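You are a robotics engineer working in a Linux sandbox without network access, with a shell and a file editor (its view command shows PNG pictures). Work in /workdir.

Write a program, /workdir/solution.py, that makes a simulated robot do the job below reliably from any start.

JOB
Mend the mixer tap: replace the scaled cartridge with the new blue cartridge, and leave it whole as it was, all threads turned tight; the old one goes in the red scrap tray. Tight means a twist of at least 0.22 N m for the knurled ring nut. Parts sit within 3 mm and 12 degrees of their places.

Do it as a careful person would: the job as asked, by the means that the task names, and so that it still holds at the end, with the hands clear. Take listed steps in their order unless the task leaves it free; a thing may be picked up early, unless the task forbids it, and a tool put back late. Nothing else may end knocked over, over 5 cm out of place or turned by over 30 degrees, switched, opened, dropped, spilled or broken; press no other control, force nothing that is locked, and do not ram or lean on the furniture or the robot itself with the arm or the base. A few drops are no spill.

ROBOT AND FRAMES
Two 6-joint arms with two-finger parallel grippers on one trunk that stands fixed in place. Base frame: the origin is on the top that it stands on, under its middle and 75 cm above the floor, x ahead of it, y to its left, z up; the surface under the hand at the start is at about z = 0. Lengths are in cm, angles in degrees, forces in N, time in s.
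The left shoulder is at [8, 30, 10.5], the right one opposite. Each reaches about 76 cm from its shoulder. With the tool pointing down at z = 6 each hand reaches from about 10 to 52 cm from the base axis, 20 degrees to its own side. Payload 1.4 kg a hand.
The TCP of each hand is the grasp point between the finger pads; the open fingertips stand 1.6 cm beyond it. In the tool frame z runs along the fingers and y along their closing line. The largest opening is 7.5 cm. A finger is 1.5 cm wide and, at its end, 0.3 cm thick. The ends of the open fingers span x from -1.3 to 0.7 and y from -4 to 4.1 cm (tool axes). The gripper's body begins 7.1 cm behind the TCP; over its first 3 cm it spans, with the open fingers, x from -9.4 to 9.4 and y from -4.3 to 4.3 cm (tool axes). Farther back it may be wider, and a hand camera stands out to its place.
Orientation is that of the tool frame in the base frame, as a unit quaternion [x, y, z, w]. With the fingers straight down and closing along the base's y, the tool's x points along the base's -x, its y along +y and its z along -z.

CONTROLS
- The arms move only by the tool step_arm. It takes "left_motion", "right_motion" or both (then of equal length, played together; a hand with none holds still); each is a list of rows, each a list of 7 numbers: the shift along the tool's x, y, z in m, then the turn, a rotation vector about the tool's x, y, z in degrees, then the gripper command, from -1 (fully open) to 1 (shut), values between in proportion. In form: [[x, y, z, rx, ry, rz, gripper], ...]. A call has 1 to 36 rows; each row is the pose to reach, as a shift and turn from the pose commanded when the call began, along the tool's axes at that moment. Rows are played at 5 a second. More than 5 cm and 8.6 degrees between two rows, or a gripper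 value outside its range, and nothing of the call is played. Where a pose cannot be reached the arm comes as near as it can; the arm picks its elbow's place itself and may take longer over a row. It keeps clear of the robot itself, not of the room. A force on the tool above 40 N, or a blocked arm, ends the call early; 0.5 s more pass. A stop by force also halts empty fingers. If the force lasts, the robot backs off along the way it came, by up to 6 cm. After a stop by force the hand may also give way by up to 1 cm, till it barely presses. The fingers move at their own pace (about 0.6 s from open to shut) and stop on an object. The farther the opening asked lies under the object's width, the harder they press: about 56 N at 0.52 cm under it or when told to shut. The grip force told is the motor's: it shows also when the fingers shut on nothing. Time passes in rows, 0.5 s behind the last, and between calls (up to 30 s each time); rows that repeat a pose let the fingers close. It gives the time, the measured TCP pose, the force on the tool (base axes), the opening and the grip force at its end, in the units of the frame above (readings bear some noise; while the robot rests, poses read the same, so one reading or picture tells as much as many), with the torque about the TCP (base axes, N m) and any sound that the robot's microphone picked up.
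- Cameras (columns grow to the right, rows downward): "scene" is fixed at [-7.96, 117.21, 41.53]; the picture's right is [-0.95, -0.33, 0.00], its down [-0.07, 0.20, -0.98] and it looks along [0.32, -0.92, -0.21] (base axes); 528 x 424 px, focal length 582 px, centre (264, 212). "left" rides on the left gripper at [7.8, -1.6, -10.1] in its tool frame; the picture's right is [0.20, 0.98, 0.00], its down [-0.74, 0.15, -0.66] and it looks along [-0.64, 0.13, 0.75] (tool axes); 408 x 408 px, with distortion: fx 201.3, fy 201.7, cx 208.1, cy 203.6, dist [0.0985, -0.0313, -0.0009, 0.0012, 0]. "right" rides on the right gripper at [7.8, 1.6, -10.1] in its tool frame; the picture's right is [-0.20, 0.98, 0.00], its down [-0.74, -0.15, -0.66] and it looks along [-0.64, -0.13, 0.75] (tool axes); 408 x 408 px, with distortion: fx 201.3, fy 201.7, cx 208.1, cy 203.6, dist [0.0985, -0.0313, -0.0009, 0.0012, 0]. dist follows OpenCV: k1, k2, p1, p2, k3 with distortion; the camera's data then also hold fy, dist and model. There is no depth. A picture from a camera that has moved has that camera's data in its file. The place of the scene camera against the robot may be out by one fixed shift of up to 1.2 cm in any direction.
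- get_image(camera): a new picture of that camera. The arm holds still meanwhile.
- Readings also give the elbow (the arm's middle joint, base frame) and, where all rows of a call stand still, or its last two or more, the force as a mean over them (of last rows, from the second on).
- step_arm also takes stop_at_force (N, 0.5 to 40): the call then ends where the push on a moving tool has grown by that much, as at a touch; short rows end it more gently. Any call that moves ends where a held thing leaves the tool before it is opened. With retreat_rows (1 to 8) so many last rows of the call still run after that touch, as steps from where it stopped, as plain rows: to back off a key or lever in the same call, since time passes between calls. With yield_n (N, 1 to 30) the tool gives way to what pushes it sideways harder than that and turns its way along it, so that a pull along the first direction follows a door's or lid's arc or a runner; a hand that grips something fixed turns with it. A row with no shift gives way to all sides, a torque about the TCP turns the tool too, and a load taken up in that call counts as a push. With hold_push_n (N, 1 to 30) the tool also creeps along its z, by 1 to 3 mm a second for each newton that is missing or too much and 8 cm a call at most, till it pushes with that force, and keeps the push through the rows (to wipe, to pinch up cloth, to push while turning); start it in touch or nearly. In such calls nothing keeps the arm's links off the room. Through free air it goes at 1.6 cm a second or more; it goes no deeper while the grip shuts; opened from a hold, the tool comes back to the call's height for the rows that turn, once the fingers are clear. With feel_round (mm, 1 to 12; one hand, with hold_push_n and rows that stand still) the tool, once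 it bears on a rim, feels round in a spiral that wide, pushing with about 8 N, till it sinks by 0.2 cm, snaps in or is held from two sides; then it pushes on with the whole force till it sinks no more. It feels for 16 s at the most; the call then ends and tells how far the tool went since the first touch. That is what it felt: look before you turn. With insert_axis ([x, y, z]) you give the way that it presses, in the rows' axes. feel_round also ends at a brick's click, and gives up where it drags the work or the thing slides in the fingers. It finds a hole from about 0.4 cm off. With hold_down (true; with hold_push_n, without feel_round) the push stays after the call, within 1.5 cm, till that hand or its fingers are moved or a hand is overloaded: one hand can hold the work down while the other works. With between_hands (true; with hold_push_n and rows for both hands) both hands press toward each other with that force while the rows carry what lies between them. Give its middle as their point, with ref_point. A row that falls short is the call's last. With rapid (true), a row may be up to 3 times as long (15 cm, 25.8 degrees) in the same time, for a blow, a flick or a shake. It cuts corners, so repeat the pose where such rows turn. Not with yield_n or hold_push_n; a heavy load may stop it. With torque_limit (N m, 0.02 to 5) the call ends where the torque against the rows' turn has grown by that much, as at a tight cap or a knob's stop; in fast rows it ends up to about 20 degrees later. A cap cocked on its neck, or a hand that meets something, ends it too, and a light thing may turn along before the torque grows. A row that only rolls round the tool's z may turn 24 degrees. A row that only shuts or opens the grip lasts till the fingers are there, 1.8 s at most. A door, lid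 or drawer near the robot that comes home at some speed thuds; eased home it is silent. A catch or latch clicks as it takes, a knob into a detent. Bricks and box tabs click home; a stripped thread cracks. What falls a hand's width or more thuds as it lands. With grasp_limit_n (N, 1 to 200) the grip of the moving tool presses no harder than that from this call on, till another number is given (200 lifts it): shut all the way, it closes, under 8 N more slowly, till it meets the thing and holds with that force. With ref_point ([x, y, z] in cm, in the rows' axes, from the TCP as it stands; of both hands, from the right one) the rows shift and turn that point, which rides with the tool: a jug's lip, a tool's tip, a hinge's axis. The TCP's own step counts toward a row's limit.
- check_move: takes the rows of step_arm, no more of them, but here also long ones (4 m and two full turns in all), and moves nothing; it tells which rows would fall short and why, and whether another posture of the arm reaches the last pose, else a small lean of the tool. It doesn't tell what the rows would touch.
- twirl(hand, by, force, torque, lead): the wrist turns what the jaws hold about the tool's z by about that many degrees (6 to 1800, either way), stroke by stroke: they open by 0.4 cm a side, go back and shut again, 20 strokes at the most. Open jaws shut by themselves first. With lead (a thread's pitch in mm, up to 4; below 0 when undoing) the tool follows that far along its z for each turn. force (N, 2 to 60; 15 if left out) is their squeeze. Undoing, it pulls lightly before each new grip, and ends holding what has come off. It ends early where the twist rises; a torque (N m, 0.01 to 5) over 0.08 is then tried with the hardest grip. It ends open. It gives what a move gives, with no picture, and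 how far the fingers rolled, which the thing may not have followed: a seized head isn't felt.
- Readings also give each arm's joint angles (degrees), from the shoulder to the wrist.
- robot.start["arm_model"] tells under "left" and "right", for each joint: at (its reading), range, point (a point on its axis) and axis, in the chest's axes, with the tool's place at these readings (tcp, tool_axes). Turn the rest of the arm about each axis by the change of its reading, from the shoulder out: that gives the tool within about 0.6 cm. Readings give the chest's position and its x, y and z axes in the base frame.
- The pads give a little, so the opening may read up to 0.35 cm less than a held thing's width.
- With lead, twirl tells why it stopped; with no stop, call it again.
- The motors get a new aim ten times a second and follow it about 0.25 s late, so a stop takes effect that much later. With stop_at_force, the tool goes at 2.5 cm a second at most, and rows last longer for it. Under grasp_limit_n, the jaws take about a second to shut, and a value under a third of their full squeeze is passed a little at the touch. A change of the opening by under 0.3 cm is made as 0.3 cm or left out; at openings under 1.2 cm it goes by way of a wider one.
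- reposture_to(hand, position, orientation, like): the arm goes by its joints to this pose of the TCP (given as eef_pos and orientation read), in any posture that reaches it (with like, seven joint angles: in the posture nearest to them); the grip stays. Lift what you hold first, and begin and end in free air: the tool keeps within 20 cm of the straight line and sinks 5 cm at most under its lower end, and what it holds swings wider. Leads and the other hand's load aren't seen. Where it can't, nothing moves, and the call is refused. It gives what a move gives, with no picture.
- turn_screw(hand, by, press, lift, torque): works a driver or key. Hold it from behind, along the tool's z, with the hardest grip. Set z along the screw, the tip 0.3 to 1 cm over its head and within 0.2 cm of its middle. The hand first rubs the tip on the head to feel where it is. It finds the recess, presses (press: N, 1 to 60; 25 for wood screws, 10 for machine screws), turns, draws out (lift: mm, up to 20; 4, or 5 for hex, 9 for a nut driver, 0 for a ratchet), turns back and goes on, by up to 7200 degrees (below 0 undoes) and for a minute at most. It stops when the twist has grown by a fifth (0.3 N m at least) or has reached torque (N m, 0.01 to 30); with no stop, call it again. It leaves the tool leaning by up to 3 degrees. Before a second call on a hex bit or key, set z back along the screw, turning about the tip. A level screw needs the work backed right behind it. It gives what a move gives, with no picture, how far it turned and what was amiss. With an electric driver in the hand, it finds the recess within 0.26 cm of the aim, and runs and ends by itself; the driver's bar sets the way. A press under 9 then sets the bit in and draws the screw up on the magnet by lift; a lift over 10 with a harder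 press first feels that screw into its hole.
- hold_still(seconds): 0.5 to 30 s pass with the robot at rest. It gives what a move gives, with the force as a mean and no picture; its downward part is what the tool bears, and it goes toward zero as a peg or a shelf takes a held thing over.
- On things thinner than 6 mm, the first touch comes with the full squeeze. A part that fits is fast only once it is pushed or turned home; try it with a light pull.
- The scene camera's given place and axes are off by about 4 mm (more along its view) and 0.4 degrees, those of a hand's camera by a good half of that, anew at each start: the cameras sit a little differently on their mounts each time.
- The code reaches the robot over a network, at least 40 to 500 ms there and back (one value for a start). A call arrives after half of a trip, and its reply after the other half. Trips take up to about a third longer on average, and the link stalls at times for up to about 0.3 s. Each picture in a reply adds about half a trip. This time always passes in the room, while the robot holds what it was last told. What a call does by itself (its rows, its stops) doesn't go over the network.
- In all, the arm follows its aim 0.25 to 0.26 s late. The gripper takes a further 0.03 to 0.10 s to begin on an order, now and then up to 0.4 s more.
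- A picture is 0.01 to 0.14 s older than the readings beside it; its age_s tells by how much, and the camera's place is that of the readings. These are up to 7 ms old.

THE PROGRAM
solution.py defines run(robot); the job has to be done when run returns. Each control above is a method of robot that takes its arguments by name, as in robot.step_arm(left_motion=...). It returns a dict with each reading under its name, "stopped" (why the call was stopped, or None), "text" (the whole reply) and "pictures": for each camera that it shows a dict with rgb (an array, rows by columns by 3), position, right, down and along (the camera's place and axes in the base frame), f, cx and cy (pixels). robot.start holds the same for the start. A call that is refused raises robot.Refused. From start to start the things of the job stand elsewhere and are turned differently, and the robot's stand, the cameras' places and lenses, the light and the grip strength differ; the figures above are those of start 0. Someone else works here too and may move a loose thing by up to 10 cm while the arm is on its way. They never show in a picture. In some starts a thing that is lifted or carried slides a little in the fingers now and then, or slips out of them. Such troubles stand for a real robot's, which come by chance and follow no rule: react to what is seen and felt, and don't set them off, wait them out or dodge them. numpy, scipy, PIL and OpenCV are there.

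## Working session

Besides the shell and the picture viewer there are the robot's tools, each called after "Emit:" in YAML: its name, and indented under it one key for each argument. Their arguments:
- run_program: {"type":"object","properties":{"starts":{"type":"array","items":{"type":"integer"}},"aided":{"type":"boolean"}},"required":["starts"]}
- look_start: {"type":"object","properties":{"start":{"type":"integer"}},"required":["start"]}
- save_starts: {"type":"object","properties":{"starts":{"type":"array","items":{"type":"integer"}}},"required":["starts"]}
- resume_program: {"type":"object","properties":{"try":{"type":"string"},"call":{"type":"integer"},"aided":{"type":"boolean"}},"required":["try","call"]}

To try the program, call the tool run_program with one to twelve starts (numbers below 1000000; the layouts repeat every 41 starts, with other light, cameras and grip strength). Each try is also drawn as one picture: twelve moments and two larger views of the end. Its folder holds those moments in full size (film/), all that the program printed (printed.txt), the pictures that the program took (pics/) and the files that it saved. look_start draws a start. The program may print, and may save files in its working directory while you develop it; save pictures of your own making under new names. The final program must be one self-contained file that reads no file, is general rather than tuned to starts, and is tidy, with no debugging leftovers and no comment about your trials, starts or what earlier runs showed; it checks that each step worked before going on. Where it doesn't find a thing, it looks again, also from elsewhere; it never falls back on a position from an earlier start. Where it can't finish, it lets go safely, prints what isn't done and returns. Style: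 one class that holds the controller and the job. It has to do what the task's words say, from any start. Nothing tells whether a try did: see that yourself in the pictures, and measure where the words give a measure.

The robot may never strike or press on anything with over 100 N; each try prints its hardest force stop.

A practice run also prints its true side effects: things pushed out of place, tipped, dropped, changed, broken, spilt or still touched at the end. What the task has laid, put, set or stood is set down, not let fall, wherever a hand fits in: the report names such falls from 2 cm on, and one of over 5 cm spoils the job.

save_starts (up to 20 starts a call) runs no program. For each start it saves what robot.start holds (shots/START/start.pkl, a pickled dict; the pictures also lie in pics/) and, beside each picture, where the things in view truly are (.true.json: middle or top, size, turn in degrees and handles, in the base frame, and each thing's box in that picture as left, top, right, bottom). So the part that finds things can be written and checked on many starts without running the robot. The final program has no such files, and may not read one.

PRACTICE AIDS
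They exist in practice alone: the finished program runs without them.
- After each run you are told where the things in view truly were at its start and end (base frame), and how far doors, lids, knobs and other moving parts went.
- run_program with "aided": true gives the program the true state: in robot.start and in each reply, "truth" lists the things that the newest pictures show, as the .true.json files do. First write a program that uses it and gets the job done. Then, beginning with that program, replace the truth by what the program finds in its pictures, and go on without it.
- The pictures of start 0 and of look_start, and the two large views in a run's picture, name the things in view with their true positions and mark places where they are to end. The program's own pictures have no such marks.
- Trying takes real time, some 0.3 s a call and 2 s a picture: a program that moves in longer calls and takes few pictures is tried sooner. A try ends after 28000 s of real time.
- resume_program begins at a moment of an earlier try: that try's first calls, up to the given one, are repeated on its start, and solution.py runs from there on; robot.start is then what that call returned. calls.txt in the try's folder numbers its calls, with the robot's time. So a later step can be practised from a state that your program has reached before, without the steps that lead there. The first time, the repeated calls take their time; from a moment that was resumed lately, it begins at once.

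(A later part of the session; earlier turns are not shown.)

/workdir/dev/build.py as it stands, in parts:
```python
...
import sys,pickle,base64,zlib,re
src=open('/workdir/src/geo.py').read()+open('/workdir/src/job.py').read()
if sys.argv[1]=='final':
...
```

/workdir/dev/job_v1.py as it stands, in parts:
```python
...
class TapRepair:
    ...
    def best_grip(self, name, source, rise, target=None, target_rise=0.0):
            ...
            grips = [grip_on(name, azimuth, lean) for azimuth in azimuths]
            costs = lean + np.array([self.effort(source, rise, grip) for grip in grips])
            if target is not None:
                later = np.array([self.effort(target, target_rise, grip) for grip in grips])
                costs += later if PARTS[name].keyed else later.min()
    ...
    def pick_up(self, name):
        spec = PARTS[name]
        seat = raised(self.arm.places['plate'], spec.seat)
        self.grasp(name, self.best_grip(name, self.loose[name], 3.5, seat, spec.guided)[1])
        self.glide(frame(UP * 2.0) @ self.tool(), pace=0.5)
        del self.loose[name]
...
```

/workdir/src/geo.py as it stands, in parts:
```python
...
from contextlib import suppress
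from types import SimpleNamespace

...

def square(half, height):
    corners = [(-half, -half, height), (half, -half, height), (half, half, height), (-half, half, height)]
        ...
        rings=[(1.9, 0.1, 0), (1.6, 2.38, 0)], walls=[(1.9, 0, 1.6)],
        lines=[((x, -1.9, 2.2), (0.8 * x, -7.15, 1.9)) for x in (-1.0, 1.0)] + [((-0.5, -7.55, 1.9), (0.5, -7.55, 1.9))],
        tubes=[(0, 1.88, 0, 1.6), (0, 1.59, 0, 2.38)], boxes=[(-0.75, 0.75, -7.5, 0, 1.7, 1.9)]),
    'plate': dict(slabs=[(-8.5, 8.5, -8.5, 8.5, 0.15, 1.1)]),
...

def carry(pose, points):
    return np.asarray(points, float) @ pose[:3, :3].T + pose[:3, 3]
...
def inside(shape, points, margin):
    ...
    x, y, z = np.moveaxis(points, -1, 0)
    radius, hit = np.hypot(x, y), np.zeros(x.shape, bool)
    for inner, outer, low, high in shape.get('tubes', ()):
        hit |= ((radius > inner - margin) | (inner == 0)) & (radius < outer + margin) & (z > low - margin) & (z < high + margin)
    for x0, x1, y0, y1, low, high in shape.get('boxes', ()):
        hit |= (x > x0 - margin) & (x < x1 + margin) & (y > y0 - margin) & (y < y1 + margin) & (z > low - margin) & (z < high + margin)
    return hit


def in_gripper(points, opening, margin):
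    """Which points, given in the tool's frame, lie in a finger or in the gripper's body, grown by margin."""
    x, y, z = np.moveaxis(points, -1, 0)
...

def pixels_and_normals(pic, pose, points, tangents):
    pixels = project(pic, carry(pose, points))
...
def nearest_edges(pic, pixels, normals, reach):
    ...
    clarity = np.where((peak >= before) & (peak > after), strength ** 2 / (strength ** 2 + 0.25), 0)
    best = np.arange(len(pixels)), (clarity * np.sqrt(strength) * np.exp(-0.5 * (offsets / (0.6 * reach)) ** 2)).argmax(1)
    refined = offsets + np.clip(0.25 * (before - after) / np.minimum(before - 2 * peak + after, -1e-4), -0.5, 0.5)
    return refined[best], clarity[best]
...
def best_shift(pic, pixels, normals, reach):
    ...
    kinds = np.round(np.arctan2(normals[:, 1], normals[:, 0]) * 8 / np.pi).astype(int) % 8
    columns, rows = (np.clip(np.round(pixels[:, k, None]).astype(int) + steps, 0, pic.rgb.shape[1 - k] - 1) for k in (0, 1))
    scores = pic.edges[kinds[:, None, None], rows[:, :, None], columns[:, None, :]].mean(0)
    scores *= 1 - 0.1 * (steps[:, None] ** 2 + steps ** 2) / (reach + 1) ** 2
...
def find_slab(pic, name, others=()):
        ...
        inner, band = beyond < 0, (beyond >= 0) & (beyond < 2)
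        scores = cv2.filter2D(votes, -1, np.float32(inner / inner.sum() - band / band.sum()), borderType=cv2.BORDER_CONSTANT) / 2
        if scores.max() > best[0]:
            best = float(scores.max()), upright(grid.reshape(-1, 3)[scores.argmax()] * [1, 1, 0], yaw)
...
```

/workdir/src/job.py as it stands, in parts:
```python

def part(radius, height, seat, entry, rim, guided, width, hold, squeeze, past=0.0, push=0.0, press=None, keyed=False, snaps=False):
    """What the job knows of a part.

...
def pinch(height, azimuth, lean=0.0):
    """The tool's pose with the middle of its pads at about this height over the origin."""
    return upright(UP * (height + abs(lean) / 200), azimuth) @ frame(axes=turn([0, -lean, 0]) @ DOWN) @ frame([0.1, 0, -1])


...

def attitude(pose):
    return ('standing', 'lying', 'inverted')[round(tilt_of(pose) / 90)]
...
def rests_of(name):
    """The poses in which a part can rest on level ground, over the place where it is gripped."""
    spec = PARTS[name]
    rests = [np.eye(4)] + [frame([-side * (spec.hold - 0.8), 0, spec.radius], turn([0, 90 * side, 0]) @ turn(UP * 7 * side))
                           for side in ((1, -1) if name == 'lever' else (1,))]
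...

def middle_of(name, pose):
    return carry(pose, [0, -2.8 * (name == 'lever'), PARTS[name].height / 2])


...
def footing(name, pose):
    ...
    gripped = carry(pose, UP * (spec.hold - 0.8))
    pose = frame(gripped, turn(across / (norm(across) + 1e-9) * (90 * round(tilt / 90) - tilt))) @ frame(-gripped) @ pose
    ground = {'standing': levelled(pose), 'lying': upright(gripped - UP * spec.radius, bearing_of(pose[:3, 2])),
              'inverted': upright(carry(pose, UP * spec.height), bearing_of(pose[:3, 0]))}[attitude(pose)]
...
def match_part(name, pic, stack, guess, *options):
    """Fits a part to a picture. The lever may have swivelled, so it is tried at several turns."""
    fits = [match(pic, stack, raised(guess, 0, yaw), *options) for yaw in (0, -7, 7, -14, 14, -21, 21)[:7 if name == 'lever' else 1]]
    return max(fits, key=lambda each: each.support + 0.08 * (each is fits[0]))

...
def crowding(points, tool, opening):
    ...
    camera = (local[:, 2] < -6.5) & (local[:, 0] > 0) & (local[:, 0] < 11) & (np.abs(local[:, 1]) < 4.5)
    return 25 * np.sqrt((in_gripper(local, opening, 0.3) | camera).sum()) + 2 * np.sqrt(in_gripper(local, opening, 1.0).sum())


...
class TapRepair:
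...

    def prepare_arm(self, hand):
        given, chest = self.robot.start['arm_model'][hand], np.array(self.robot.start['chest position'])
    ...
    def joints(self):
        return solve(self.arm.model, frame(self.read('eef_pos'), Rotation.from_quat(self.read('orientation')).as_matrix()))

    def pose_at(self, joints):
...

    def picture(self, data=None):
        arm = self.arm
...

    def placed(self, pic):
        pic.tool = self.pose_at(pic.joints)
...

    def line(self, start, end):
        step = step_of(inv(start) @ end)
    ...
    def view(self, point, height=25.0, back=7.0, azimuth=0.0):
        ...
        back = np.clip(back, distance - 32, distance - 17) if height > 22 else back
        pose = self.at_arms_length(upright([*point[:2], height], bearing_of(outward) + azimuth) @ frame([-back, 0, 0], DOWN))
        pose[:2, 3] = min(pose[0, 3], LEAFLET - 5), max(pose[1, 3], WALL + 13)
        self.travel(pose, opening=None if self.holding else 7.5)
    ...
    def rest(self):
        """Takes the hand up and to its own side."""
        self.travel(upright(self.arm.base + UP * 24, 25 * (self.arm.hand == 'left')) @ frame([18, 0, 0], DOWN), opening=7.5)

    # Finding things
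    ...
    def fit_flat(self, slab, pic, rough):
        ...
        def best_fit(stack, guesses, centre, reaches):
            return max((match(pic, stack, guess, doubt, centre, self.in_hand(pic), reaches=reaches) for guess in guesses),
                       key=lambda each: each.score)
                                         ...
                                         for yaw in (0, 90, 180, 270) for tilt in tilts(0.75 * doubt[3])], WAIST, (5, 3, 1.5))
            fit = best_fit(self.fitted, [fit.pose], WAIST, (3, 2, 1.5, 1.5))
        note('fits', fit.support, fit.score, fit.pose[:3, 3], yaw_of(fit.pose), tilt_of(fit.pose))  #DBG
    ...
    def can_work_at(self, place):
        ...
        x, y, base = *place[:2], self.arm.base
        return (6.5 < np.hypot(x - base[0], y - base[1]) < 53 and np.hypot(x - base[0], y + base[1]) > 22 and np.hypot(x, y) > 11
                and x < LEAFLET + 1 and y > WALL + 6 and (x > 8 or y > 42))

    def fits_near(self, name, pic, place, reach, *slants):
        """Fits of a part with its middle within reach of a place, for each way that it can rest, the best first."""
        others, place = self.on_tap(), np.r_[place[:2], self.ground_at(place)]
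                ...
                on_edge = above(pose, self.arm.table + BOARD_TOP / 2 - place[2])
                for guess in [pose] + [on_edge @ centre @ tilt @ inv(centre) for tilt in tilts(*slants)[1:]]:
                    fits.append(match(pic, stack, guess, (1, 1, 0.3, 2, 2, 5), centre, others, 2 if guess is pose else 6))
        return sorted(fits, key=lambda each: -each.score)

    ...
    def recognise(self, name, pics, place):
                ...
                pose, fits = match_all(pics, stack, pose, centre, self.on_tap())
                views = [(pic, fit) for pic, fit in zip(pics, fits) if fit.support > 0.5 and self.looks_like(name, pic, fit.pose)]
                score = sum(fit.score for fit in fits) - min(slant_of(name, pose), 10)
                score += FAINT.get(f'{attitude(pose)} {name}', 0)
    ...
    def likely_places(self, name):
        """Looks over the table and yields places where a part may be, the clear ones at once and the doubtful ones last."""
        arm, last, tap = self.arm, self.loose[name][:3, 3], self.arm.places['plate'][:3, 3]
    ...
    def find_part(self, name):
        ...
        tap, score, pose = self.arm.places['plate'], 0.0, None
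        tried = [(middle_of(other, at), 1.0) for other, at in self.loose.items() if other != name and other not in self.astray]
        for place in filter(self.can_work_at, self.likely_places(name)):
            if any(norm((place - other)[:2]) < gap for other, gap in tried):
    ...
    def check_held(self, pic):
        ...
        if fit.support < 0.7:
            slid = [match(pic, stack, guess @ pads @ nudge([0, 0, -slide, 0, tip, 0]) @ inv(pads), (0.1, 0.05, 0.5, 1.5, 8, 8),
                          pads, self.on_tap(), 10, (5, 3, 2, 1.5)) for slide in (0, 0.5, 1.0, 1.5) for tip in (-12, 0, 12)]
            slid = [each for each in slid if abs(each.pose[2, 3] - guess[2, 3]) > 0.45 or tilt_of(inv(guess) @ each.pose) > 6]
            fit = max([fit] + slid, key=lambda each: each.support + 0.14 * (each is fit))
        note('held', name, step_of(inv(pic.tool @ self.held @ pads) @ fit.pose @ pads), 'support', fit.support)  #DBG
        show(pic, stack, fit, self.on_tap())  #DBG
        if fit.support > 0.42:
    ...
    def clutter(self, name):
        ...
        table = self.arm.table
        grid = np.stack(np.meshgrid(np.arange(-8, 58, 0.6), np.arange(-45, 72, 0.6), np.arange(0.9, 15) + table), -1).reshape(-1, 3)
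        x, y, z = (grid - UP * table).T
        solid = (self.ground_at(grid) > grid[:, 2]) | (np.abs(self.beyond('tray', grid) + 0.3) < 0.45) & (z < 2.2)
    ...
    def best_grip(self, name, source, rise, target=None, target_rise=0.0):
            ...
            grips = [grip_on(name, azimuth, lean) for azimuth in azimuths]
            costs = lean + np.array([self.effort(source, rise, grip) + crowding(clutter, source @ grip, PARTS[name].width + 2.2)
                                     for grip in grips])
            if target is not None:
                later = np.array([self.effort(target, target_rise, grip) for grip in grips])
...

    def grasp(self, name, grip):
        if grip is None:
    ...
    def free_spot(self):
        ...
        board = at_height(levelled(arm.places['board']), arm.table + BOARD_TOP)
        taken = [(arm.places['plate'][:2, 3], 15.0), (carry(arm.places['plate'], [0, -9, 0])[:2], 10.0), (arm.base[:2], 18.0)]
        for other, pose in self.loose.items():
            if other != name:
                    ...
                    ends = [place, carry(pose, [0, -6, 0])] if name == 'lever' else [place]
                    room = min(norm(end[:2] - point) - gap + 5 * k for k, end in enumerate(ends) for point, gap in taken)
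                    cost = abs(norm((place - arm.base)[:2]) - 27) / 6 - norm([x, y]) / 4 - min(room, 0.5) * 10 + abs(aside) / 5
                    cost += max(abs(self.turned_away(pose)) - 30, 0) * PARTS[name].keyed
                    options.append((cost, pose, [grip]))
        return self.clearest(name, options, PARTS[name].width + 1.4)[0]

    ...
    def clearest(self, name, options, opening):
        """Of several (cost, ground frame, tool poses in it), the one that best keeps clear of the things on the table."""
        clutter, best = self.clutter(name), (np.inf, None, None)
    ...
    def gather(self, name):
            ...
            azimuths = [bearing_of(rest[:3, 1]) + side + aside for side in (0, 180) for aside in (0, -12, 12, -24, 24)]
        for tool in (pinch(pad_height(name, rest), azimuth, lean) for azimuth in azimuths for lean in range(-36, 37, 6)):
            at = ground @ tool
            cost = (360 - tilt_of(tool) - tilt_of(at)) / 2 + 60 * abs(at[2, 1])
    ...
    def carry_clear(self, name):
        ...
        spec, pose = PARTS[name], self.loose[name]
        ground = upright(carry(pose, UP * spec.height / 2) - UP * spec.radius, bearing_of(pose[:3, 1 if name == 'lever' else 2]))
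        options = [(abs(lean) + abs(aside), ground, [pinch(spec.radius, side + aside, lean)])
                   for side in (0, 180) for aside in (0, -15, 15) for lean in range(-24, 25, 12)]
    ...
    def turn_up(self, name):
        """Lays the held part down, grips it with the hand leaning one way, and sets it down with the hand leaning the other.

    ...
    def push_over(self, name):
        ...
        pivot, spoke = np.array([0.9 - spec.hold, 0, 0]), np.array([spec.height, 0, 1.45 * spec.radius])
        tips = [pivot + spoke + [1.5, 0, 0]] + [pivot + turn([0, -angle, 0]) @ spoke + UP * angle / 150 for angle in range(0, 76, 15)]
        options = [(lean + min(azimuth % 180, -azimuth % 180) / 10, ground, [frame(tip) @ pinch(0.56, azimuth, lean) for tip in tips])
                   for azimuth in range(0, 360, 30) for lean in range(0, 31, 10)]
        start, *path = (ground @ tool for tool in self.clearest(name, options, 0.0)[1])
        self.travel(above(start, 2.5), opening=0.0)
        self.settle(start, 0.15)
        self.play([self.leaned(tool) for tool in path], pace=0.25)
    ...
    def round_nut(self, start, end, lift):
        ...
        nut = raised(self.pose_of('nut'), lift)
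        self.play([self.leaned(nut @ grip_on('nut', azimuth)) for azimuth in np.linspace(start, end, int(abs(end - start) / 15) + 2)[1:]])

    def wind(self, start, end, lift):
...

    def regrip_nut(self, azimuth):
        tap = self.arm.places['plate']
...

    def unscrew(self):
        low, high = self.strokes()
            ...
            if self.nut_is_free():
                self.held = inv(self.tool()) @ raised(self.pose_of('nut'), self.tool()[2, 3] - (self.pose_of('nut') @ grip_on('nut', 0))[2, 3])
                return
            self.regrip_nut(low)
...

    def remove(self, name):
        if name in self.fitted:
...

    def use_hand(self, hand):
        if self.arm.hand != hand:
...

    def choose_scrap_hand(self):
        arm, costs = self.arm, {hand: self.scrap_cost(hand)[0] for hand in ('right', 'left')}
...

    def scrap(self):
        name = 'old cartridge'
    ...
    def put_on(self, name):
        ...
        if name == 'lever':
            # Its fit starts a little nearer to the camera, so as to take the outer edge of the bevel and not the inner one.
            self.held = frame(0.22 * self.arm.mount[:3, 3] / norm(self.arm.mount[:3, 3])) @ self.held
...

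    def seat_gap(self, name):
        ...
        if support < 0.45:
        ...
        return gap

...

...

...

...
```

```bash
cd /workdir && cp src/job.py dev/job_v8.py && cp src/geo.py dev/geo_v8.py && python3 - <<'E'
import sys; sys.path.insert(0,'dev')
from ed import *
g=open('src/geo.py').read()
g=rep(g,'''        lines=[((x, -1.9, 2.2), (0.8 * x, -7.15, 1.9)) for x in (-1.0, 1.0)] + [((-0.5, -7.55, 1.9), (0.5, -7.55, 1.9))],
''','''        lines=[((-1.0, -1.9, 2.2), (-0.8, -7.15, 1.9)), ((1.0, -1.9, 2.2), (0.8, -7.15, 1.9)),
               ((-0.5, -7.55, 1.9), (0.5, -7.55, 1.9))],
''')
g=cut(g,"    radius, hit = np.hypot(x, y)","    return hit",'''    radius, hit = np.hypot(x, y), np.zeros(x.shape, bool)

    def between(low, values, high):
        return (values > low - margin) & (values < high + margin)

    for inner, outer, low, high in shape.get('tubes', ()):
        hit |= between(inner or -np.inf, radius, outer) & between(low, z, high)
    for x0, x1, y0, y1, low, high in shape.get('boxes', ()):
        hit |= between(x0, x, x1) & between(y0, y, y1) & between(low, z, high)
''')
g=rep(g,'''    best = np.arange(len(pixels)), (clarity * np.sqrt(strength) * np.exp(-0.5 * (offsets / (0.6 * reach)) ** 2)).argmax(1)
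''','''    nearness = np.exp(-0.5 * (offsets / (0.6 * reach)) ** 2)
    best = np.arange(len(pixels)), (clarity * np.sqrt(strength) * nearness).argmax(1)
''')
g=rep(g,'''pic.rgb.shape[1 - k] - 1) for k in (0, 1))''','''pic.rgb.shape[1 - k] - 1)
                     for k in (0, 1))''')
g=rep(g,'''        scores = cv2.filter2D(votes, -1, np.float32(inner / inner.sum() - band / band.sum()), borderType=cv2.BORDER_CONSTANT) / 2
''','''        kernel = np.float32(inner / inner.sum() - band / band.sum())
        scores = cv2.filter2D(votes, -1, kernel, borderType=cv2.BORDER_CONSTANT) / 2
''')
def doc(s,head,text):
    i=s.index(head); assert s.count(head)==1,head
    k=s.index(':\n',i)+2; pad=' '*(len(s[s.rfind('\n',0,i)+1:i])+4)
    assert not s[k:].lstrip().startswith('"""'),head
    return s[:k]+pad+'"""'+text+'"""\n'+s[k:]
g=doc(g,'def square(','The four edges of a level square.')
g=doc(g,'def carry(',"Points that are given in a pose's frame, in the frame that the pose is given in.")
g=doc(g,'def pixels_and_normals(',"Where edge points lie in a picture, and the directions across the edges there.")
open('src/geo.py','w').write(g)

s=open('src/job.py').read()
s=rep(s,"squeeze, past=0.0, push=0.0, press=None, keyed=False, snaps=False):","squeeze,\n         past=0.0, push=0.0, press=None, keyed=False, snaps=False):")
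s=rep(s,'''    return upright(UP * (height + abs(lean) / 200), azimuth) @ frame(axes=turn([0, -lean, 0]) @ DOWN) @ frame([0.1, 0, -1])
''','''    pads = upright(UP * (height + abs(lean) / 200), azimuth) @ frame(axes=turn([0, -lean, 0]) @ DOWN)
    return pads @ frame([0.1, 0, -1])
''')
s=cut(s,"    spec = PARTS[name]\n    rests = ","\n\ndef middle_of",'''    spec, rests = PARTS[name], [np.eye(4)]
    for side in (1, -1) if name == 'lever' else (1,):
        rests.append(frame([-side * (spec.hold - 0.8), 0, spec.radius], turn([0, 90 * side, 0]) @ turn(UP * 7 * side)))
    if f'inverted {name}' in SHAPES:
        rests.append(frame(UP * spec.height, turn([0, 180, 0])))
    return rests
''')
s=rep(s,'''    pose = frame(gripped, turn(across / (norm(across) + 1e-9) * (90 * round(tilt / 90) - tilt))) @ frame(-gripped) @ pose
''','''    righting = turn(across / (norm(across) + 1e-9) * (90 * round(tilt / 90) - tilt))
    pose = frame(gripped, righting) @ frame(-gripped) @ pose
''')
s=rep(s,'''    fits = [match(pic, stack, raised(guess, 0, yaw), *options) for yaw in (0, -7, 7, -14, 14, -21, 21)[:7 if name == 'lever' else 1]]
''','''    yaws = (0, -7, 7, -14, 14, -21, 21) if name == 'lever' else (0,)
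    fits = [match(pic, stack, raised(guess, 0, yaw), *options) for yaw in yaws]
''')
s=rep(s,'''    return 25 * np.sqrt((in_gripper(local, opening, 0.3) | camera).sum()) + 2 * np.sqrt(in_gripper(local, opening, 1.0).sum())
''','''    within, close = in_gripper(local, opening, 0.3) | camera, in_gripper(local, opening, 1.0)
    return 25 * np.sqrt(within.sum()) + 2 * np.sqrt(close.sum())
''')
s=rep(s,'''        return solve(self.arm.model, frame(self.read('eef_pos'), Rotation.from_quat(self.read('orientation')).as_matrix()))
''','''        axes = Rotation.from_quat(self.read('orientation')).as_matrix()
        return solve(self.arm.model, frame(self.read('eef_pos'), axes))
''')
s=rep(s,'''        pose = self.at_arms_length(upright([*point[:2], height], bearing_of(outward) + azimuth) @ frame([-back, 0, 0], DOWN))
''','''        over = upright([*point[:2], height], bearing_of(outward) + azimuth)
        pose = self.at_arms_length(over @ frame([-back, 0, 0], DOWN))
''')
s=rep(s,'''        self.travel(upright(self.arm.base + UP * 24, 25 * (self.arm.hand == 'left')) @ frame([18, 0, 0], DOWN), opening=7.5)
''','''        facing = upright(self.arm.base + UP * 24, 25 if self.arm.hand == 'left' else 0)
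        self.travel(facing @ frame([18, 0, 0], DOWN), opening=7.5)
''')
s=cut(s,"            return max((match(pic, stack, guess, doubt","            fit = best_fit(self.fitted, [fit.pose]",'''            fits = [match(pic, stack, guess, doubt, centre, self.in_hand(pic), reaches=reaches) for guess in guesses]
            return max(fits, key=lambda each: each.score)

        ways = [raised(rough, 0, yaw) @ tilt for yaw in (0, 90) for tilt in tilts(1.25 * doubt[3])]
        fit = best_fit({slab: 0.0}, ways, np.eye(4), (14, 9, 6, 3, 2, 1.5))
        if slab == 'plate':
            ways = [raised(fit.pose, 0, yaw) @ tilt @ frame([0, 1.5, 0])
                    for yaw in (0, 90, 180, 270) for tilt in tilts(0.75 * doubt[3])]
            fit = best_fit(self.fitted, ways, WAIST, (5, 3, 1.5))
''')
s=cut(s,"        return (6.5 < np.hypot(x - base[0]","\n    def fits_near",'''        own_arm, other_arm = np.hypot(x - base[0], y - base[1]), np.hypot(x - base[0], y + base[1])
        return (6.5 < own_arm < 53 and other_arm > 22 and np.hypot(x, y) > 11
                and x < LEAFLET + 1 and y > WALL + 6 and (x > 8 or y > 42))
''')
s=rep(s,'''                for guess in [pose] + [on_edge @ centre @ tilt @ inv(centre) for tilt in tilts(*slants)[1:]]:
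                    fits.append(match(pic, stack, guess, (1, 1, 0.3, 2, 2, 5), centre, others, 2 if guess is pose else 6))
''','''                fits += [match(pic, stack, start, (1, 1, 0.3, 2, 2, 5), centre, others, 2 if start is pose else 6)
                         for start in [pose] + [on_edge @ centre @ tilt @ inv(centre) for tilt in tilts(*slants)[1:]]]
''')
s=rep(s,"in zip(pics, fits) if fit.support > 0.5 and self.looks_like","in zip(pics, fits)\n                         if fit.support > 0.5 and self.looks_like")
s=rep(s,"Looks over the table and yields places where a part may be, the clear ones at once and the doubtful ones last.","Looks over the table and yields places where a part may be: clear ones at once, doubtful ones last.")
s=rep(s,"in self.loose.items() if other != name and other not in self.astray]","in self.loose.items()\n                 if other != name and other not in self.astray]")
s=cut(s,"            slid = [match(pic, stack, guess @ pads","            fit = max([fit] + slid",'''            slid = [match(pic, stack, guess @ pads @ nudge([0, 0, -slide, 0, tip, 0]) @ inv(pads),
                          (0.1, 0.05, 0.5, 1.5, 8, 8), pads, self.on_tap(), 10, (5, 3, 2, 1.5))
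                    for slide in (0, 0.5, 1.0, 1.5) for tip in (-12, 0, 12)]
            slid = [each for each in slid
                    if abs(each.pose[2, 3] - guess[2, 3]) > 0.45 or tilt_of(inv(guess) @ each.pose) > 6]
''')
s=rep(s,'''        grid = np.stack(np.meshgrid(np.arange(-8, 58, 0.6), np.arange(-45, 72, 0.6), np.arange(0.9, 15) + table), -1).reshape(-1, 3)
''','''        ticks = np.arange(-8, 58, 0.6), np.arange(-45, 72, 0.6), np.arange(0.9, 15) + table
        grid = np.stack(np.meshgrid(*ticks), -1).reshape(-1, 3)
''')
s=rep(s,'''            costs = lean + np.array([self.effort(source, rise, grip) + crowding(clutter, source @ grip, PARTS[name].width + 2.2)
                                     for grip in grips])
''','''            costs = lean + np.array([self.effort(source, rise, grip) for grip in grips])
            costs += [crowding(clutter, source @ grip, PARTS[name].width + 2.2) for grip in grips]
''')
s=rep(s,'''        taken = [(arm.places['plate'][:2, 3], 15.0), (carry(arm.places['plate'], [0, -9, 0])[:2], 10.0), (arm.base[:2], 18.0)]
''','''        tap = arm.places['plate']
        taken = [(tap[:2, 3], 15.0), (carry(tap, [0, -9, 0])[:2], 10.0), (arm.base[:2], 18.0)]
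''')
s=rep(s,'''                    room = min(norm(end[:2] - point) - gap + 5 * k for k, end in enumerate(ends) for point, gap in taken)
                    cost = abs(norm((place - arm.base)[:2]) - 27) / 6 - norm([x, y]) / 4 - min(room, 0.5) * 10 + abs(aside) / 5
                    cost += max(abs(self.turned_away(pose)) - 30, 0) * PARTS[name].keyed
''','''                    room = min(norm(end[:2] - point) - gap + 5 * k
                               for k, end in enumerate(ends) for point, gap in taken)
                    cost = abs(norm((place - arm.base)[:2]) - 27) / 6 - norm([x, y]) / 4 - min(room, 0.5) * 10
                    cost += abs(aside) / 5 + max(abs(self.turned_away(pose)) - 30, 0) * PARTS[name].keyed
''')
s=rep(s,"the one that best keeps clear of the things on the table.","the one that best keeps clear of the things about.")
s=rep(s,'''        for tool in (pinch(pad_height(name, rest), azimuth, lean) for azimuth in azimuths for lean in range(-36, 37, 6)):
''','''        for azimuth, lean in product(azimuths, range(-36, 37, 6)):
            tool = pinch(pad_height(name, rest), azimuth, lean)
''')
s=rep(s,'''        ground = upright(carry(pose, UP * spec.height / 2) - UP * spec.radius, bearing_of(pose[:3, 1 if name == 'lever' else 2]))
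''','''        lengthwise = pose[:3, 1 if name == 'lever' else 2]
        ground = upright(carry(pose, UP * spec.height / 2) - UP * spec.radius, bearing_of(lengthwise))
''')
s=rep(s,"Lays the held part down, grips it with the hand leaning one way, and sets it down with the hand leaning the other.","Lays the held part down, grips it with the hand leaning one way, and sets it down leaning the other.")
s=cut(s,"        tips = [pivot + spoke + [1.5","        start, *path",'''        tips = [pivot + spoke + [1.5, 0, 0]]
        tips += [pivot + turn([0, -angle, 0]) @ spoke + UP * angle / 150 for angle in range(0, 76, 15)]
        options = [(lean + min(azimuth % 180, -azimuth % 180) / 10, ground,
                    [frame(tip) @ pinch(0.56, azimuth, lean) for tip in tips])
                   for azimuth in range(0, 360, 30) for lean in range(0, 31, 10)]
''')
s=rep(s,'''        self.play([self.leaned(nut @ grip_on('nut', azimuth)) for azimuth in np.linspace(start, end, int(abs(end - start) / 15) + 2)[1:]])
''','''        azimuths = np.linspace(start, end, int(abs(end - start) / 15) + 2)[1:]
        self.play([self.leaned(nut @ grip_on('nut', azimuth)) for azimuth in azimuths])
''')
s=rep(s,'''                self.held = inv(self.tool()) @ raised(self.pose_of('nut'), self.tool()[2, 3] - (self.pose_of('nut') @ grip_on('nut', 0))[2, 3])
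''','''                tool, nut = self.tool(), self.pose_of('nut')
                self.held = inv(tool) @ raised(nut, tool[2, 3] - (nut @ grip_on('nut', 0))[2, 3])
''')
s=rep(s,"# Its fit starts a little nearer to the camera, so as to take the outer edge of the bevel and not the inner one.","# The fit starts a little nearer to the camera, so that it takes the bevel's outer edge.")
s=rep(s,'''        self.pick_up(name, self.best_grip(name, self.loose[name], 3.5, raised(self.arm.places['plate'], spec.seat), spec.guided)[1])
''','''        seat = raised(self.arm.places['plate'], spec.seat)
        self.pick_up(name, self.best_grip(name, self.loose[name], 3.5, seat, spec.guided)[1])
''')
s=rep(s,"self.choose_scrap_hand), ('put the old","self.choose_scrap_hand),\n                   ('put the old")
for h,t in [('def attitude(',"Which way up a part is in this pose."),
 ('def prepare_arm(',"An arm's model and state. offset is the error of its joints' readings; bias makes up for their friction."),
 ('def picture(',"A picture from the hand's camera, new unless its data are given."),
 ('def placed(',"The picture, with the poses of its tool and its camera by the present calibration."),
 ('def line(',"Joint readings along the straight line from one pose of the tool to another."),
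 ('def grasp(',"Grips a part, given the tool's pose in the part's frame."),
 ('def regrip_nut(',"Opens the fingers, goes round to this azimuth, looks at the nut and grips it again."),
 ('def unscrew(',"Turns the nut off its thread, stroke by stroke."),
 ('def remove(',"Takes a part off the tap and stands it on the board."),
 ('def use_hand(',"Changes over to this hand, and calibrates it if that is still to do."),
 ('def choose_scrap_hand(',"Keeps the left hand for the old cartridge unless the tray is hard for it to reach."),
 ('def scrap(',"Sets the old cartridge down in the tray, and looks whether it is there."),
 ('def screw_on(',"Turns the nut onto its thread, stroke by stroke, till it bears well over the twist that counts as tight."),
 ('def refit(',"Puts a part on the tap, makes it fast, and looks whether it is in its seat."),
 ('def look_round(',"Finds the tray with the right hand's camera; the tap, the board and the new cartridge with the left one's."),
 ('def steps(',"The job as a list of (words, method, arguments)."),
 ]:
    s=doc(s,h,t)
open('src/job.py','w').write(s)
g=open('src/geo.py').read()
g=rep(g,"from types import","from itertools import product\nfrom types import")
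open('src/geo.py','w').write(g)
E
awk 'length>120 && !/#DBG/ {print FILENAME":"FNR": "$0}' src/geo.py src/job.py; grep -n "height_on_tap" src/job.py; python3 dev/build.py final && grep -n -E "note\(|show\(|trace\(|checkpoint|traceback|pickle" solution.py
```

```text
src/job.py:81:     return [np.eye(4)] + [frame(axes=turn(turn(UP * way) @ [angle, 0, 0])) for angle in angles for way in range(0, 360, 45)]
1191:    def height_on_tap(self, name, gaps):
1203:        gap, support = self.height_on_tap(name, (0.0, 0.3, 0.6, 1.0, 1.5))
```

```bash
cd /workdir && python3 - <<'E'
import sys; sys.path.insert(0,'dev')
from ed import *
s=open('src/job.py').read()
s=rep(s,"@ [angle, 0, 0])) for angle in angles","@ [angle, 0, 0]))\n                          for angle in angles")
s=cut(s,"    def height_on_tap(","    def press_home(",'''    def seat_gap(self, name):
        """How far a part on the tap stands above its seat, by a new picture."""
        pic = self.picture()
        seat = raised(self.tap_in(pic), PARTS[name].seat)
        below = [each for each in self.on_tap() if each[0] != name]
        fit = max((match(pic, shape_of(name, seat), raised(seat, gap), (0.06, 0.06, 0.3, 1.5, 1.5, 5), frame(UP), below)
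                   for gap in (0.0, 0.3, 0.6, 1.0, 1.5)), key=lambda each: each.support)
        note('seat gap', name, step_of(inv(seat) @ fit.pose), fit.support)  #DBG
        show(pic, shape_of(name, seat), fit, below)  #DBG
        if fit.support < 0.45:
            raise RuntimeError(f'the {name} is not seen on the tap')
        return (inv(seat) @ fit.pose)[2, 3]

''')
open('src/job.py','w').write(s)
E
awk 'length>120 && !/#DBG/ {print FILENAME":"FNR": "$0}' src/geo.py src/job.py; python3 dev/build.py dev; df -h /workdir | tail -1; du -sh runs
```

```text
/dev/vda        252G  7.6G   74G  10% /
6.2G	runs
```

Emit:
run_program:
  starts: [164,166,168,170,171,173,175,177,178,180,181,182]
  aided: true

```text
start 164: the program ran to its end; ended at 1348 s after 824 calls; force stops 0; side effects: none; picture: runs/032_start164/film.png
truly, at the start (base frame, cm): mixer tap middle [30.4, 15.0, 4.9], turned -64.0 degrees; blue cartridge middle [36.5, 39.3, 4.5], turned -102.0 degrees; red collar ring middle [32.0, 15.8, 11.2], turned -64.0 degrees; dome cover middle [32.0, 15.8, 9.6], turned -64.0 degrees; mixer lever middle [29.5, 14.6, 13.2], turned -64.0 degrees; red scrap tray top [30.2, -8.5, 0.4], turned -78.0 degrees; mixer tap leaflet middle [56.8, 15.6, 13.3], turned -91.0 degrees; spare parts board middle [31.1, 46.5, 0.6], turned -102.0 degrees; red scrap tray middle [30.2, -8.5, 1.1], turned -78.0 degrees
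truly, at the end (base frame, cm): mixer tap middle [30.5, 15.0, 4.9], turned -64.0 degrees; red collar ring middle [32.0, 15.8, 11.2], turned -61.0 degrees; dome cover middle [32.0, 15.8, 9.6], turned -61.0 degrees; mixer lever middle [29.5, 14.6, 13.2], turned -64.0 degrees; scaled cartridge middle [29.2, -6.6, 3.8], turned -47.0 degrees; red scrap tray top [30.2, -8.5, 0.4], turned -78.0 degrees; spare parts board middle [31.1, 46.5, 0.6], turned -102.0 degrees; red scrap tray middle [30.2, -8.5, 1.1], turned -78.0 degrees; mixer tap leaflet middle [57.4, 15.4, 13.3], turned -92.0 degrees
The tap is mended, and the old cartridge is in the tray.

start 166: the program ran to its end; ended at 1024 s after 715 calls; force stops 0; side effects: none; picture: runs/032_start166/film.png
truly, at the start (base frame, cm): mixer tap middle [29.8, 12.5, 4.9], turned -119.0 degrees; blue cartridge middle [39.8, 33.9, 4.5], turned -95.0 degrees; red collar ring middle [31.3, 11.7, 11.2], turned -119.0 degrees; dome cover middle [31.3, 11.7, 9.6], turned -119.0 degrees; mixer lever middle [28.9, 13.0, 13.2], turned -119.0 degrees; spare parts board middle [33.5, 40.4, 0.6], turned -95.0 degrees; red scrap tray middle [30.5, -10.2, 1.1], turned -92.0 degrees; mixer tap leaflet middle [55.1, 4.5, 13.3], turned -93.0 degrees
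truly, at the end (base frame, cm): mixer tap middle [29.8, 12.5, 4.9], turned -119.0 degrees; dome cover middle [31.3, 11.7, 9.6], turned -118.0 degrees; mixer lever middle [28.8, 13.0, 13.2], turned -118.0 degrees; scaled cartridge middle [29.0, -8.1, 3.8], turned -155.0 degrees; red scrap tray top [30.5, -10.2, 0.4], turned -92.0 degrees; spare parts board middle [33.5, 40.4, 0.6], turned -95.0 degrees; red scrap tray middle [30.5, -10.2, 1.1], turned -92.0 degrees
The tap is mended, and the old cartridge is in the tray.

start 168: the program ran to its end; ended at 971 s after 747 calls; force stops 0; side effects: none; picture: runs/032_start168/film.png
truly, at the start (base frame, cm): mixer tap middle [23.9, 8.8, 4.9], turned -73.0 degrees; blue cartridge middle [35.6, 27.9, 4.5], turned -101.0 degrees; red collar ring middle [25.5, 9.3, 11.2], turned -73.0 degrees; dome cover middle [25.5, 9.3, 9.6], turned -73.0 degrees; mixer lever middle [22.8, 8.5, 13.2], turned -73.0 degrees; red scrap tray top [28.5, -15.2, 0.4], turned -127.0 degrees; spare parts board middle [30.0, 35.1, 0.6], turned -101.0 degrees; red scrap tray middle [28.5, -15.2, 1.1], turned -127.0 degrees; mixer tap leaflet middle [56.8, 2.4, 13.3], turned -92.0 degrees
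truly, at the end (base frame, cm): mixer tap middle [23.9, 8.8, 4.9], turned -73.0 degrees; red collar ring middle [25.4, 9.3, 11.2], turned -70.0 degrees; dome cover middle [25.5, 9.3, 9.6], turned -72.0 degrees; mixer lever middle [22.8, 8.5, 13.2], turned -72.0 degrees; scaled cartridge middle [27.8, -13.3, 3.8], turned 22.0 degrees; red scrap tray top [28.5, -15.2, 0.4], turned -127.0 degrees; spare parts board middle [30.0, 35.1, 0.6], turned -101.0 degrees; red scrap tray middle [28.5, -15.2, 1.1], turned -127.0 degrees
The tap is mended, and the old cartridge is in the tray.

start 170: the program ran to its end; ended at 960 s after 720 calls; force stops 0; side effects: none; picture: runs/032_start170/film.png
truly, at the start (base frame, cm): mixer tap middle [34.0, 14.8, 4.9], turned -112.0 degrees; blue cartridge middle [39.3, 38.1, 4.5], turned -86.0 degrees; dome cover middle [35.6, 14.2, 9.6], turned -112.0 degrees; mixer lever middle [33.0, 15.2, 13.2], turned -112.0 degrees; red scrap tray top [29.5, -9.4, 0.4], turned -87.0 degrees; spare parts board middle [32.1, 43.6, 0.6], turned -86.0 degrees; mixer tap leaflet middle [57.3, 12.8, 13.3], turned -90.0 degrees; red scrap tray middle [29.5, -9.4, 1.1], turned -87.0 degrees
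truly, at the end (base frame, cm): mixer tap middle [34.0, 14.8, 4.9], turned -112.0 degrees; dome cover middle [35.6, 14.2, 9.6], turned -112.0 degrees; mixer lever middle [33.0, 15.2, 13.2], turned -111.0 degrees; scaled cartridge middle [28.7, -7.4, 3.8], turned 180.0 degrees; red scrap tray top [29.5, -9.4, 0.4], turned -87.0 degrees; spare parts board middle [32.1, 43.6, 0.6], turned -86.0 degrees; red scrap tray middle [29.5, -9.4, 1.1], turned -87.0 degrees; mixer tap leaflet middle [57.3, 12.8, 13.3], turned -90.0 degrees
The tap is mended, and the old cartridge is in the tray.

start 171: the program ran to its end; ended at 962 s after 718 calls; force stops 0; side effects: none; picture: runs/032_start171/film.png
truly, at the start (base frame, cm): mixer tap middle [35.6, 14.4, 4.9], turned -99.0 degrees; blue cartridge middle [38.2, 38.9, 4.5], turned -69.0 degrees; red collar ring middle [37.3, 14.1, 11.2], turned -99.0 degrees; dome cover middle [37.3, 14.1, 9.6], turned -99.0 degrees; mixer lever middle [34.5, 14.5, 13.2], turned -99.0 degrees; mixer tap leaflet middle [58.3, 23.0, 13.3], turned -88.0 degrees; spare parts board middle [29.7, 42.1, 0.6], turned -69.0 degrees; red scrap tray middle [28.4, -7.2, 1.1], turned -74.0 degrees
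truly, at the end (base frame, cm): mixer tap middle [35.6, 14.4, 4.9], turned -99.0 degrees; dome cover middle [37.3, 14.1, 9.6], turned -98.0 degrees; mixer lever middle [34.5, 14.5, 13.2], turned -98.0 degrees; scaled cartridge middle [27.1, -5.3, 3.8], turned -74.0 degrees; red scrap tray top [28.4, -7.2, 0.4], turned -74.0 degrees; spare parts board middle [29.7, 42.1, 0.6], turned -69.0 degrees; red scrap tray middle [28.4, -7.2, 1.1], turned -74.0 degrees; mixer tap leaflet middle [58.3, 23.0, 13.3], turned -88.0 degrees
The tap is mended, and the old cartridge is in the tray.

start 173: the program ran to its end; ended at 1362 s after 925 calls; force stops 0; side effects: none; picture: runs/032_start173/film.png
truly, at the start (base frame, cm): mixer tap middle [20.7, 6.3, 4.9], turned -121.0 degrees; blue cartridge middle [39.4, 29.0, 4.5], turned -87.0 degrees; dome cover middle [22.2, 5.5, 9.6], turned -121.0 degrees; mixer lever middle [19.8, 6.9, 13.2], turned -121.0 degrees; red scrap tray top [29.3, -22.5, 0.4], turned -98.0 degrees; spare parts board middle [32.3, 34.6, 0.6], turned -87.0 degrees; red scrap tray middle [29.3, -22.5, 1.1], turned -98.0 degrees; mixer tap leaflet middle [58.0, 10.7, 13.3], turned -92.0 degrees
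truly, at the end (base frame, cm): mixer tap middle [20.7, 6.3, 4.9], turned -121.0 degrees; dome cover middle [22.2, 5.4, 9.6], turned -123.0 degrees; mixer lever middle [19.8, 6.9, 13.2], turned -120.0 degrees; scaled cartridge middle [28.6, -23.1, 3.8], turned -173.0 degrees; red scrap tray top [29.3, -22.5, 0.4], turned -98.0 degrees; red scrap tray middle [29.3, -22.5, 1.1], turned -98.0 degrees; spare parts board middle [32.3, 34.6, 0.6], turned -87.0 degrees
The tap is mended, and the old cartridge is in the tray.

start 175: the program ran to its end; ended at 1153 s after 704 calls; force stops 0; side effects: none; picture: runs/032_start175/film.png
truly, at the start (base frame, cm): mixer tap middle [34.1, 18.5, 4.9], turned -62.0 degrees; blue cartridge middle [35.4, 37.7, 4.5], turned -87.0 degrees; red collar ring middle [35.6, 19.3, 11.2], turned -62.0 degrees; dome cover middle [35.6, 19.3, 9.6], turned -62.0 degrees; mixer lever middle [33.1, 18.0, 13.2], turned -62.0 degrees; spare parts board middle [28.2, 43.3, 0.6], turned -87.0 degrees; mixer tap leaflet middle [58.1, 15.4, 13.3], turned -88.0 degrees; red scrap tray middle [28.2, -10.2, 1.1], turned -60.0 degrees
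truly, at the end (base frame, cm): mixer tap middle [34.1, 18.5, 4.9], turned -62.0 degrees; red collar ring middle [35.6, 19.3, 11.2], turned -87.0 degrees; dome cover middle [35.6, 19.3, 9.6], turned -63.0 degrees; mixer lever middle [33.1, 18.0, 13.2], turned -62.0 degrees; scaled cartridge middle [27.5, -8.2, 3.8], turned -180.0 degrees; red scrap tray top [28.2, -10.2, 0.4], turned -60.0 degrees; spare parts board middle [28.2, 43.3, 0.6], turned -87.0 degrees; red scrap tray middle [28.2, -10.2, 1.1], turned -60.0 degrees; mixer tap leaflet middle [58.1, 15.4, 13.3], turned -88.0 degrees
The tap is mended, and the old cartridge is in the tray.

start 177: the program ran to its end; ended at 980 s after 714 calls; force stops 0; side effects: none; picture: runs/032_start177/film.png
truly, at the start (base frame, cm): mixer tap middle [27.7, 9.4, 4.9], turned -54.0 degrees; blue cartridge middle [39.6, 32.7, 4.5], turned -89.0 degrees; dome cover middle [29.0, 10.4, 9.6], turned -54.0 degrees; mixer lever middle [26.8, 8.7, 13.2], turned -54.0 degrees; red scrap tray top [35.9, -16.9, 0.4], turned -120.0 degrees; spare parts board middle [32.7, 38.6, 0.6], turned -89.0 degrees; red scrap tray middle [35.9, -16.9, 1.1], turned -120.0 degrees; mixer tap leaflet middle [58.2, 10.0, 13.3], turned -91.0 degrees
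truly, at the end (base frame, cm): mixer tap middle [27.7, 9.4, 4.9], turned -54.0 degrees; dome cover middle [29.0, 10.4, 9.6], turned -55.0 degrees; mixer lever middle [26.8, 8.8, 13.2], turned -54.0 degrees; scaled cartridge middle [35.4, -17.4, 3.8], turned -118.0 degrees; red scrap tray top [35.9, -16.9, 0.4], turned -120.0 degrees; spare parts board middle [32.7, 38.6, 0.6], turned -89.0 degrees; red scrap tray middle [35.9, -16.9, 1.1], turned -120.0 degrees
The tap is mended, and the old cartridge is in the tray.

start 178: the program ran to its end; ended at 1205 s after 748 calls; force stops 0; side effects: none; picture: runs/032_start178/film.png
truly, at the start (base frame, cm): mixer tap middle [21.3, -0.6, 4.9], turned -103.0 degrees; blue cartridge middle [37.0, 19.5, 4.5], turned -92.0 degrees; dome cover middle [23.0, -1.0, 9.6], turned -103.0 degrees; mixer lever middle [20.3, -0.3, 13.2], turned -103.0 degrees; red scrap tray top [33.8, -27.9, 0.4], turned -99.0 degrees; red scrap tray middle [33.8, -27.9, 1.1], turned -99.0 degrees; spare parts board middle [30.4, 25.7, 0.6], turned -92.0 degrees; mixer tap leaflet middle [56.8, -15.7, 13.3], turned -93.0 degrees
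truly, at the end (base frame, cm): mixer tap middle [21.4, -0.6, 4.9], turned -103.0 degrees; dome cover middle [23.0, -1.0, 9.6], turned -103.0 degrees; mixer lever middle [20.3, -0.3, 13.2], turned -103.0 degrees; scaled cartridge middle [34.0, -28.2, 3.8], turned -159.0 degrees; red scrap tray top [33.8, -27.9, 0.4], turned -99.0 degrees; red scrap tray middle [33.8, -27.9, 1.1], turned -99.0 degrees; spare parts board middle [30.4, 25.7, 0.6], turned -92.0 degrees; mixer tap leaflet middle [56.8, -15.7, 13.3], turned -93.0 degrees
The tap is mended, and the old cartridge is in the tray.

start 180: the program ran to its end; ended at 1417 s after 844 calls; force stops 0; side effects: none; picture: runs/032_start180/film.png
truly, at the start (base frame, cm): mixer tap middle [20.3, -3.7, 4.9], turned -72.0 degrees; blue cartridge middle [36.2, 15.4, 4.5], turned -100.0 degrees; dome cover middle [21.9, -3.2, 9.6], turned -72.0 degrees; mixer lever middle [19.2, -4.1, 13.2], turned -72.0 degrees; red scrap tray top [26.6, -26.4, 0.4], turned -94.0 degrees; spare parts board middle [30.5, 22.5, 0.6], turned -100.0 degrees; red scrap tray middle [26.6, -26.4, 1.1], turned -94.0 degrees; mixer tap leaflet middle [57.2, -3.5, 13.3], turned -87.0 degrees
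truly, at the end (base frame, cm): mixer tap middle [20.3, -3.7, 4.9], turned -72.0 degrees; dome cover middle [21.9, -3.2, 9.6], turned -72.0 degrees; mixer lever middle [19.2, -4.1, 13.2], turned -72.0 degrees; scaled cartridge middle [26.3, -27.0, 3.8], turned -91.0 degrees; red scrap tray top [26.6, -26.4, 0.4], turned -94.0 degrees; red scrap tray middle [26.6, -26.4, 1.1], turned -94.0 degrees; spare parts board middle [30.5, 22.5, 0.6], turned -100.0 degrees; mixer tap leaflet middle [57.2, -3.5, 13.3], turned -87.0 degrees
The tap is mended, and the old cartridge is in the tray.

start 181: the program ran to its end; ended at 1396 s after 782 calls; force stops 0; side effects: none; picture: runs/032_start181/film.png
truly, at the start (base frame, cm): mixer tap middle [23.8, 5.8, 4.9], turned -61.0 degrees; blue cartridge middle [35.8, 28.7, 4.5], turned -90.0 degrees; dome cover middle [25.3, 6.7, 9.6], turned -61.0 degrees; mixer lever middle [22.8, 5.3, 13.2], turned -61.0 degrees; red scrap tray top [27.8, -21.7, 0.4], turned -80.0 degrees; spare parts board middle [28.9, 34.6, 0.6], turned -90.0 degrees; mixer tap leaflet middle [54.9, 19.5, 13.3], turned -93.0 degrees; red scrap tray middle [27.8, -21.7, 1.1], turned -80.0 degrees
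truly, at the end (base frame, cm): mixer tap middle [23.8, 5.9, 4.9], turned -61.0 degrees; dome cover middle [25.3, 6.7, 9.6], turned -4.0 degrees; mixer lever middle [22.8, 5.3, 13.2], turned -61.0 degrees; scaled cartridge middle [27.3, -22.5, 3.8], turned -94.0 degrees; red scrap tray top [27.8, -21.7, 0.4], turned -80.0 degrees; spare parts board middle [28.9, 34.6, 0.6], turned -90.0 degrees; red scrap tray middle [27.8, -21.7, 1.1], turned -80.0 degrees; mixer tap leaflet middle [54.9, 19.5, 13.3], turned -93.0 degrees
The tap is mended, and the old cartridge is in the tray.

start 182: the program ran to its end; ended at 1228 s after 790 calls; force stops 0; side effects: none; picture: runs/032_start182/film.png
truly, at the start (base frame, cm): mixer tap middle [28.2, 5.5, 4.9], turned -65.0 degrees; blue cartridge middle [36.3, 23.9, 4.5], turned -93.0 degrees; red collar ring middle [29.7, 6.3, 11.2], turned -65.0 degrees; dome cover middle [29.7, 6.3, 9.6], turned -65.0 degrees; mixer lever middle [27.2, 5.1, 13.2], turned -65.0 degrees; red scrap tray top [37.8, -16.8, 0.4], turned -75.0 degrees; spare parts board middle [29.8, 30.3, 0.6], turned -93.0 degrees; red scrap tray middle [37.8, -16.8, 1.1], turned -75.0 degrees; mixer tap leaflet middle [58.3, 16.3, 13.3], turned -94.0 degrees
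truly, at the end (base frame, cm): mixer tap middle [28.2, 5.5, 4.9], turned -65.0 degrees; red collar ring middle [29.7, 6.3, 11.2], turned -63.0 degrees; dome cover middle [29.7, 6.3, 9.6], turned -67.0 degrees; mixer lever middle [27.2, 5.1, 13.2], turned -65.0 degrees; scaled cartridge middle [37.8, -17.1, 3.8], turned -103.0 degrees; red scrap tray top [37.8, -16.8, 0.4], turned -75.0 degrees; spare parts board middle [29.8, 30.3, 0.6], turned -93.0 degrees; red scrap tray middle [37.8, -16.8, 1.1], turned -75.0 degrees
The tap is mended, and the old cartridge is in the tray.
```

```bash
cd /workdir && bash dev/sum.sh 032; grep -n "leaf" runs/032_start164/log.txt | cut -c1-260 | head -20
```

```text
== 032_start164: TROUBLE the lever slipped out of the fingers ; new cartridge -0.21 ; nut 0.49 ; stroke 6 0.62; dome -0.14 ; collar 0.01 ; lever -0.06 ; 
== 032_start166: new cartridge -0.19 ; nut 0.50 ; stroke 6 0.51; dome -0.05 ; collar -0.15 ; lever 0.07 ; 
== 032_start168: new cartridge -0.24 ; nut 0.56 ; stroke 6 0.55; dome 1.35 ; dome 1.31 ; dome -0.04 ; collar -0.06 ; lever -0.03 ; 
== 032_start170: new cartridge -0.17 ; nut 0.31 ; stroke 6 0.52; dome -0.04 ; collar -0.10 ; lever 0.00 ; 
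== 032_start171: new cartridge -0.19 ; nut 0.39 ; stroke 6 0.53; dome -0.21 ; collar 0.01 ; lever 0.12 ; 
== 032_start173: new cartridge -0.17 ; nut 0.17 ; stroke 6 0.54; dome -0.10 ; collar -0.08 ; TROUBLE the lever slipped out of the fingers ; lever 0.07 ; 
== 032_start175: new cartridge -0.10 ; nut 0.51 ; stroke 6 0.55; dome -0.10 ; TROUBLE the collar has moved ; collar -0.25 ; lever 0.07 ; 
== 032_start177: new cartridge -0.07 ; nut 0.60 ; stroke 6 0.61; dome -0.13 ; collar -0.05 ; lever 0.03 ; 
== 032_start178: new cartridge -0.33 ; nut 0.40 ; stroke 6 0.56; dome -0.14 ; collar -0.09 ; lever 0.13 ; 
== 032_start180: TROUBLE the nut slipped out of the fingers ; TROUBLE the nut has fallen onto the tap ; new cartridge -0.17 ; nut 0.39 ; stroke 6 0.59; TROUBLE the dome does not sit right in the fingers ; TROUBLE the dome does not sit right in the fingers ; dome -0.13 ; collar -0.19 ; lever 0.10 ; 
== 032_start181: new cartridge -0.16 ; nut 0.52 ; stroke 6 0.51; TROUBLE the dome has moved ; TROUBLE the dome does not sit right in the fingers ; TROUBLE the dome has moved ; dome -0.07 ; collar 0.04 ; lever 0.09 ; 
== 032_start182: new cartridge -0.21 ; nut 0.51 ; stroke 7 0.93; dome -0.15 ; collar -0.08 ; TROUBLE the lever does not sit right in the fingers ; lever 0.06 ; 
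5:      truth mixer.tap [30.4, 15.0, 4.9] y-64 t0; blue.cart [36.5, 39.3, 4.5] y-102 t0; colla.ring [32.0, 15.8, 11.2] y-64 t0; dome.cove [32.0, 15.8, 9.6] y-64 t0; mixer.leve [29.5, 14.6, 13.2] y-64 t0; tap.leaf [56.8, 15.6, 13.3] y-91 t0; parts.boar [31.1, 4
297:      truth mixer.leve [44.8, 19.9, 2.9] y169 t178; tap.leaf [57.4, 15.4, 13.3] y-92 t0
```

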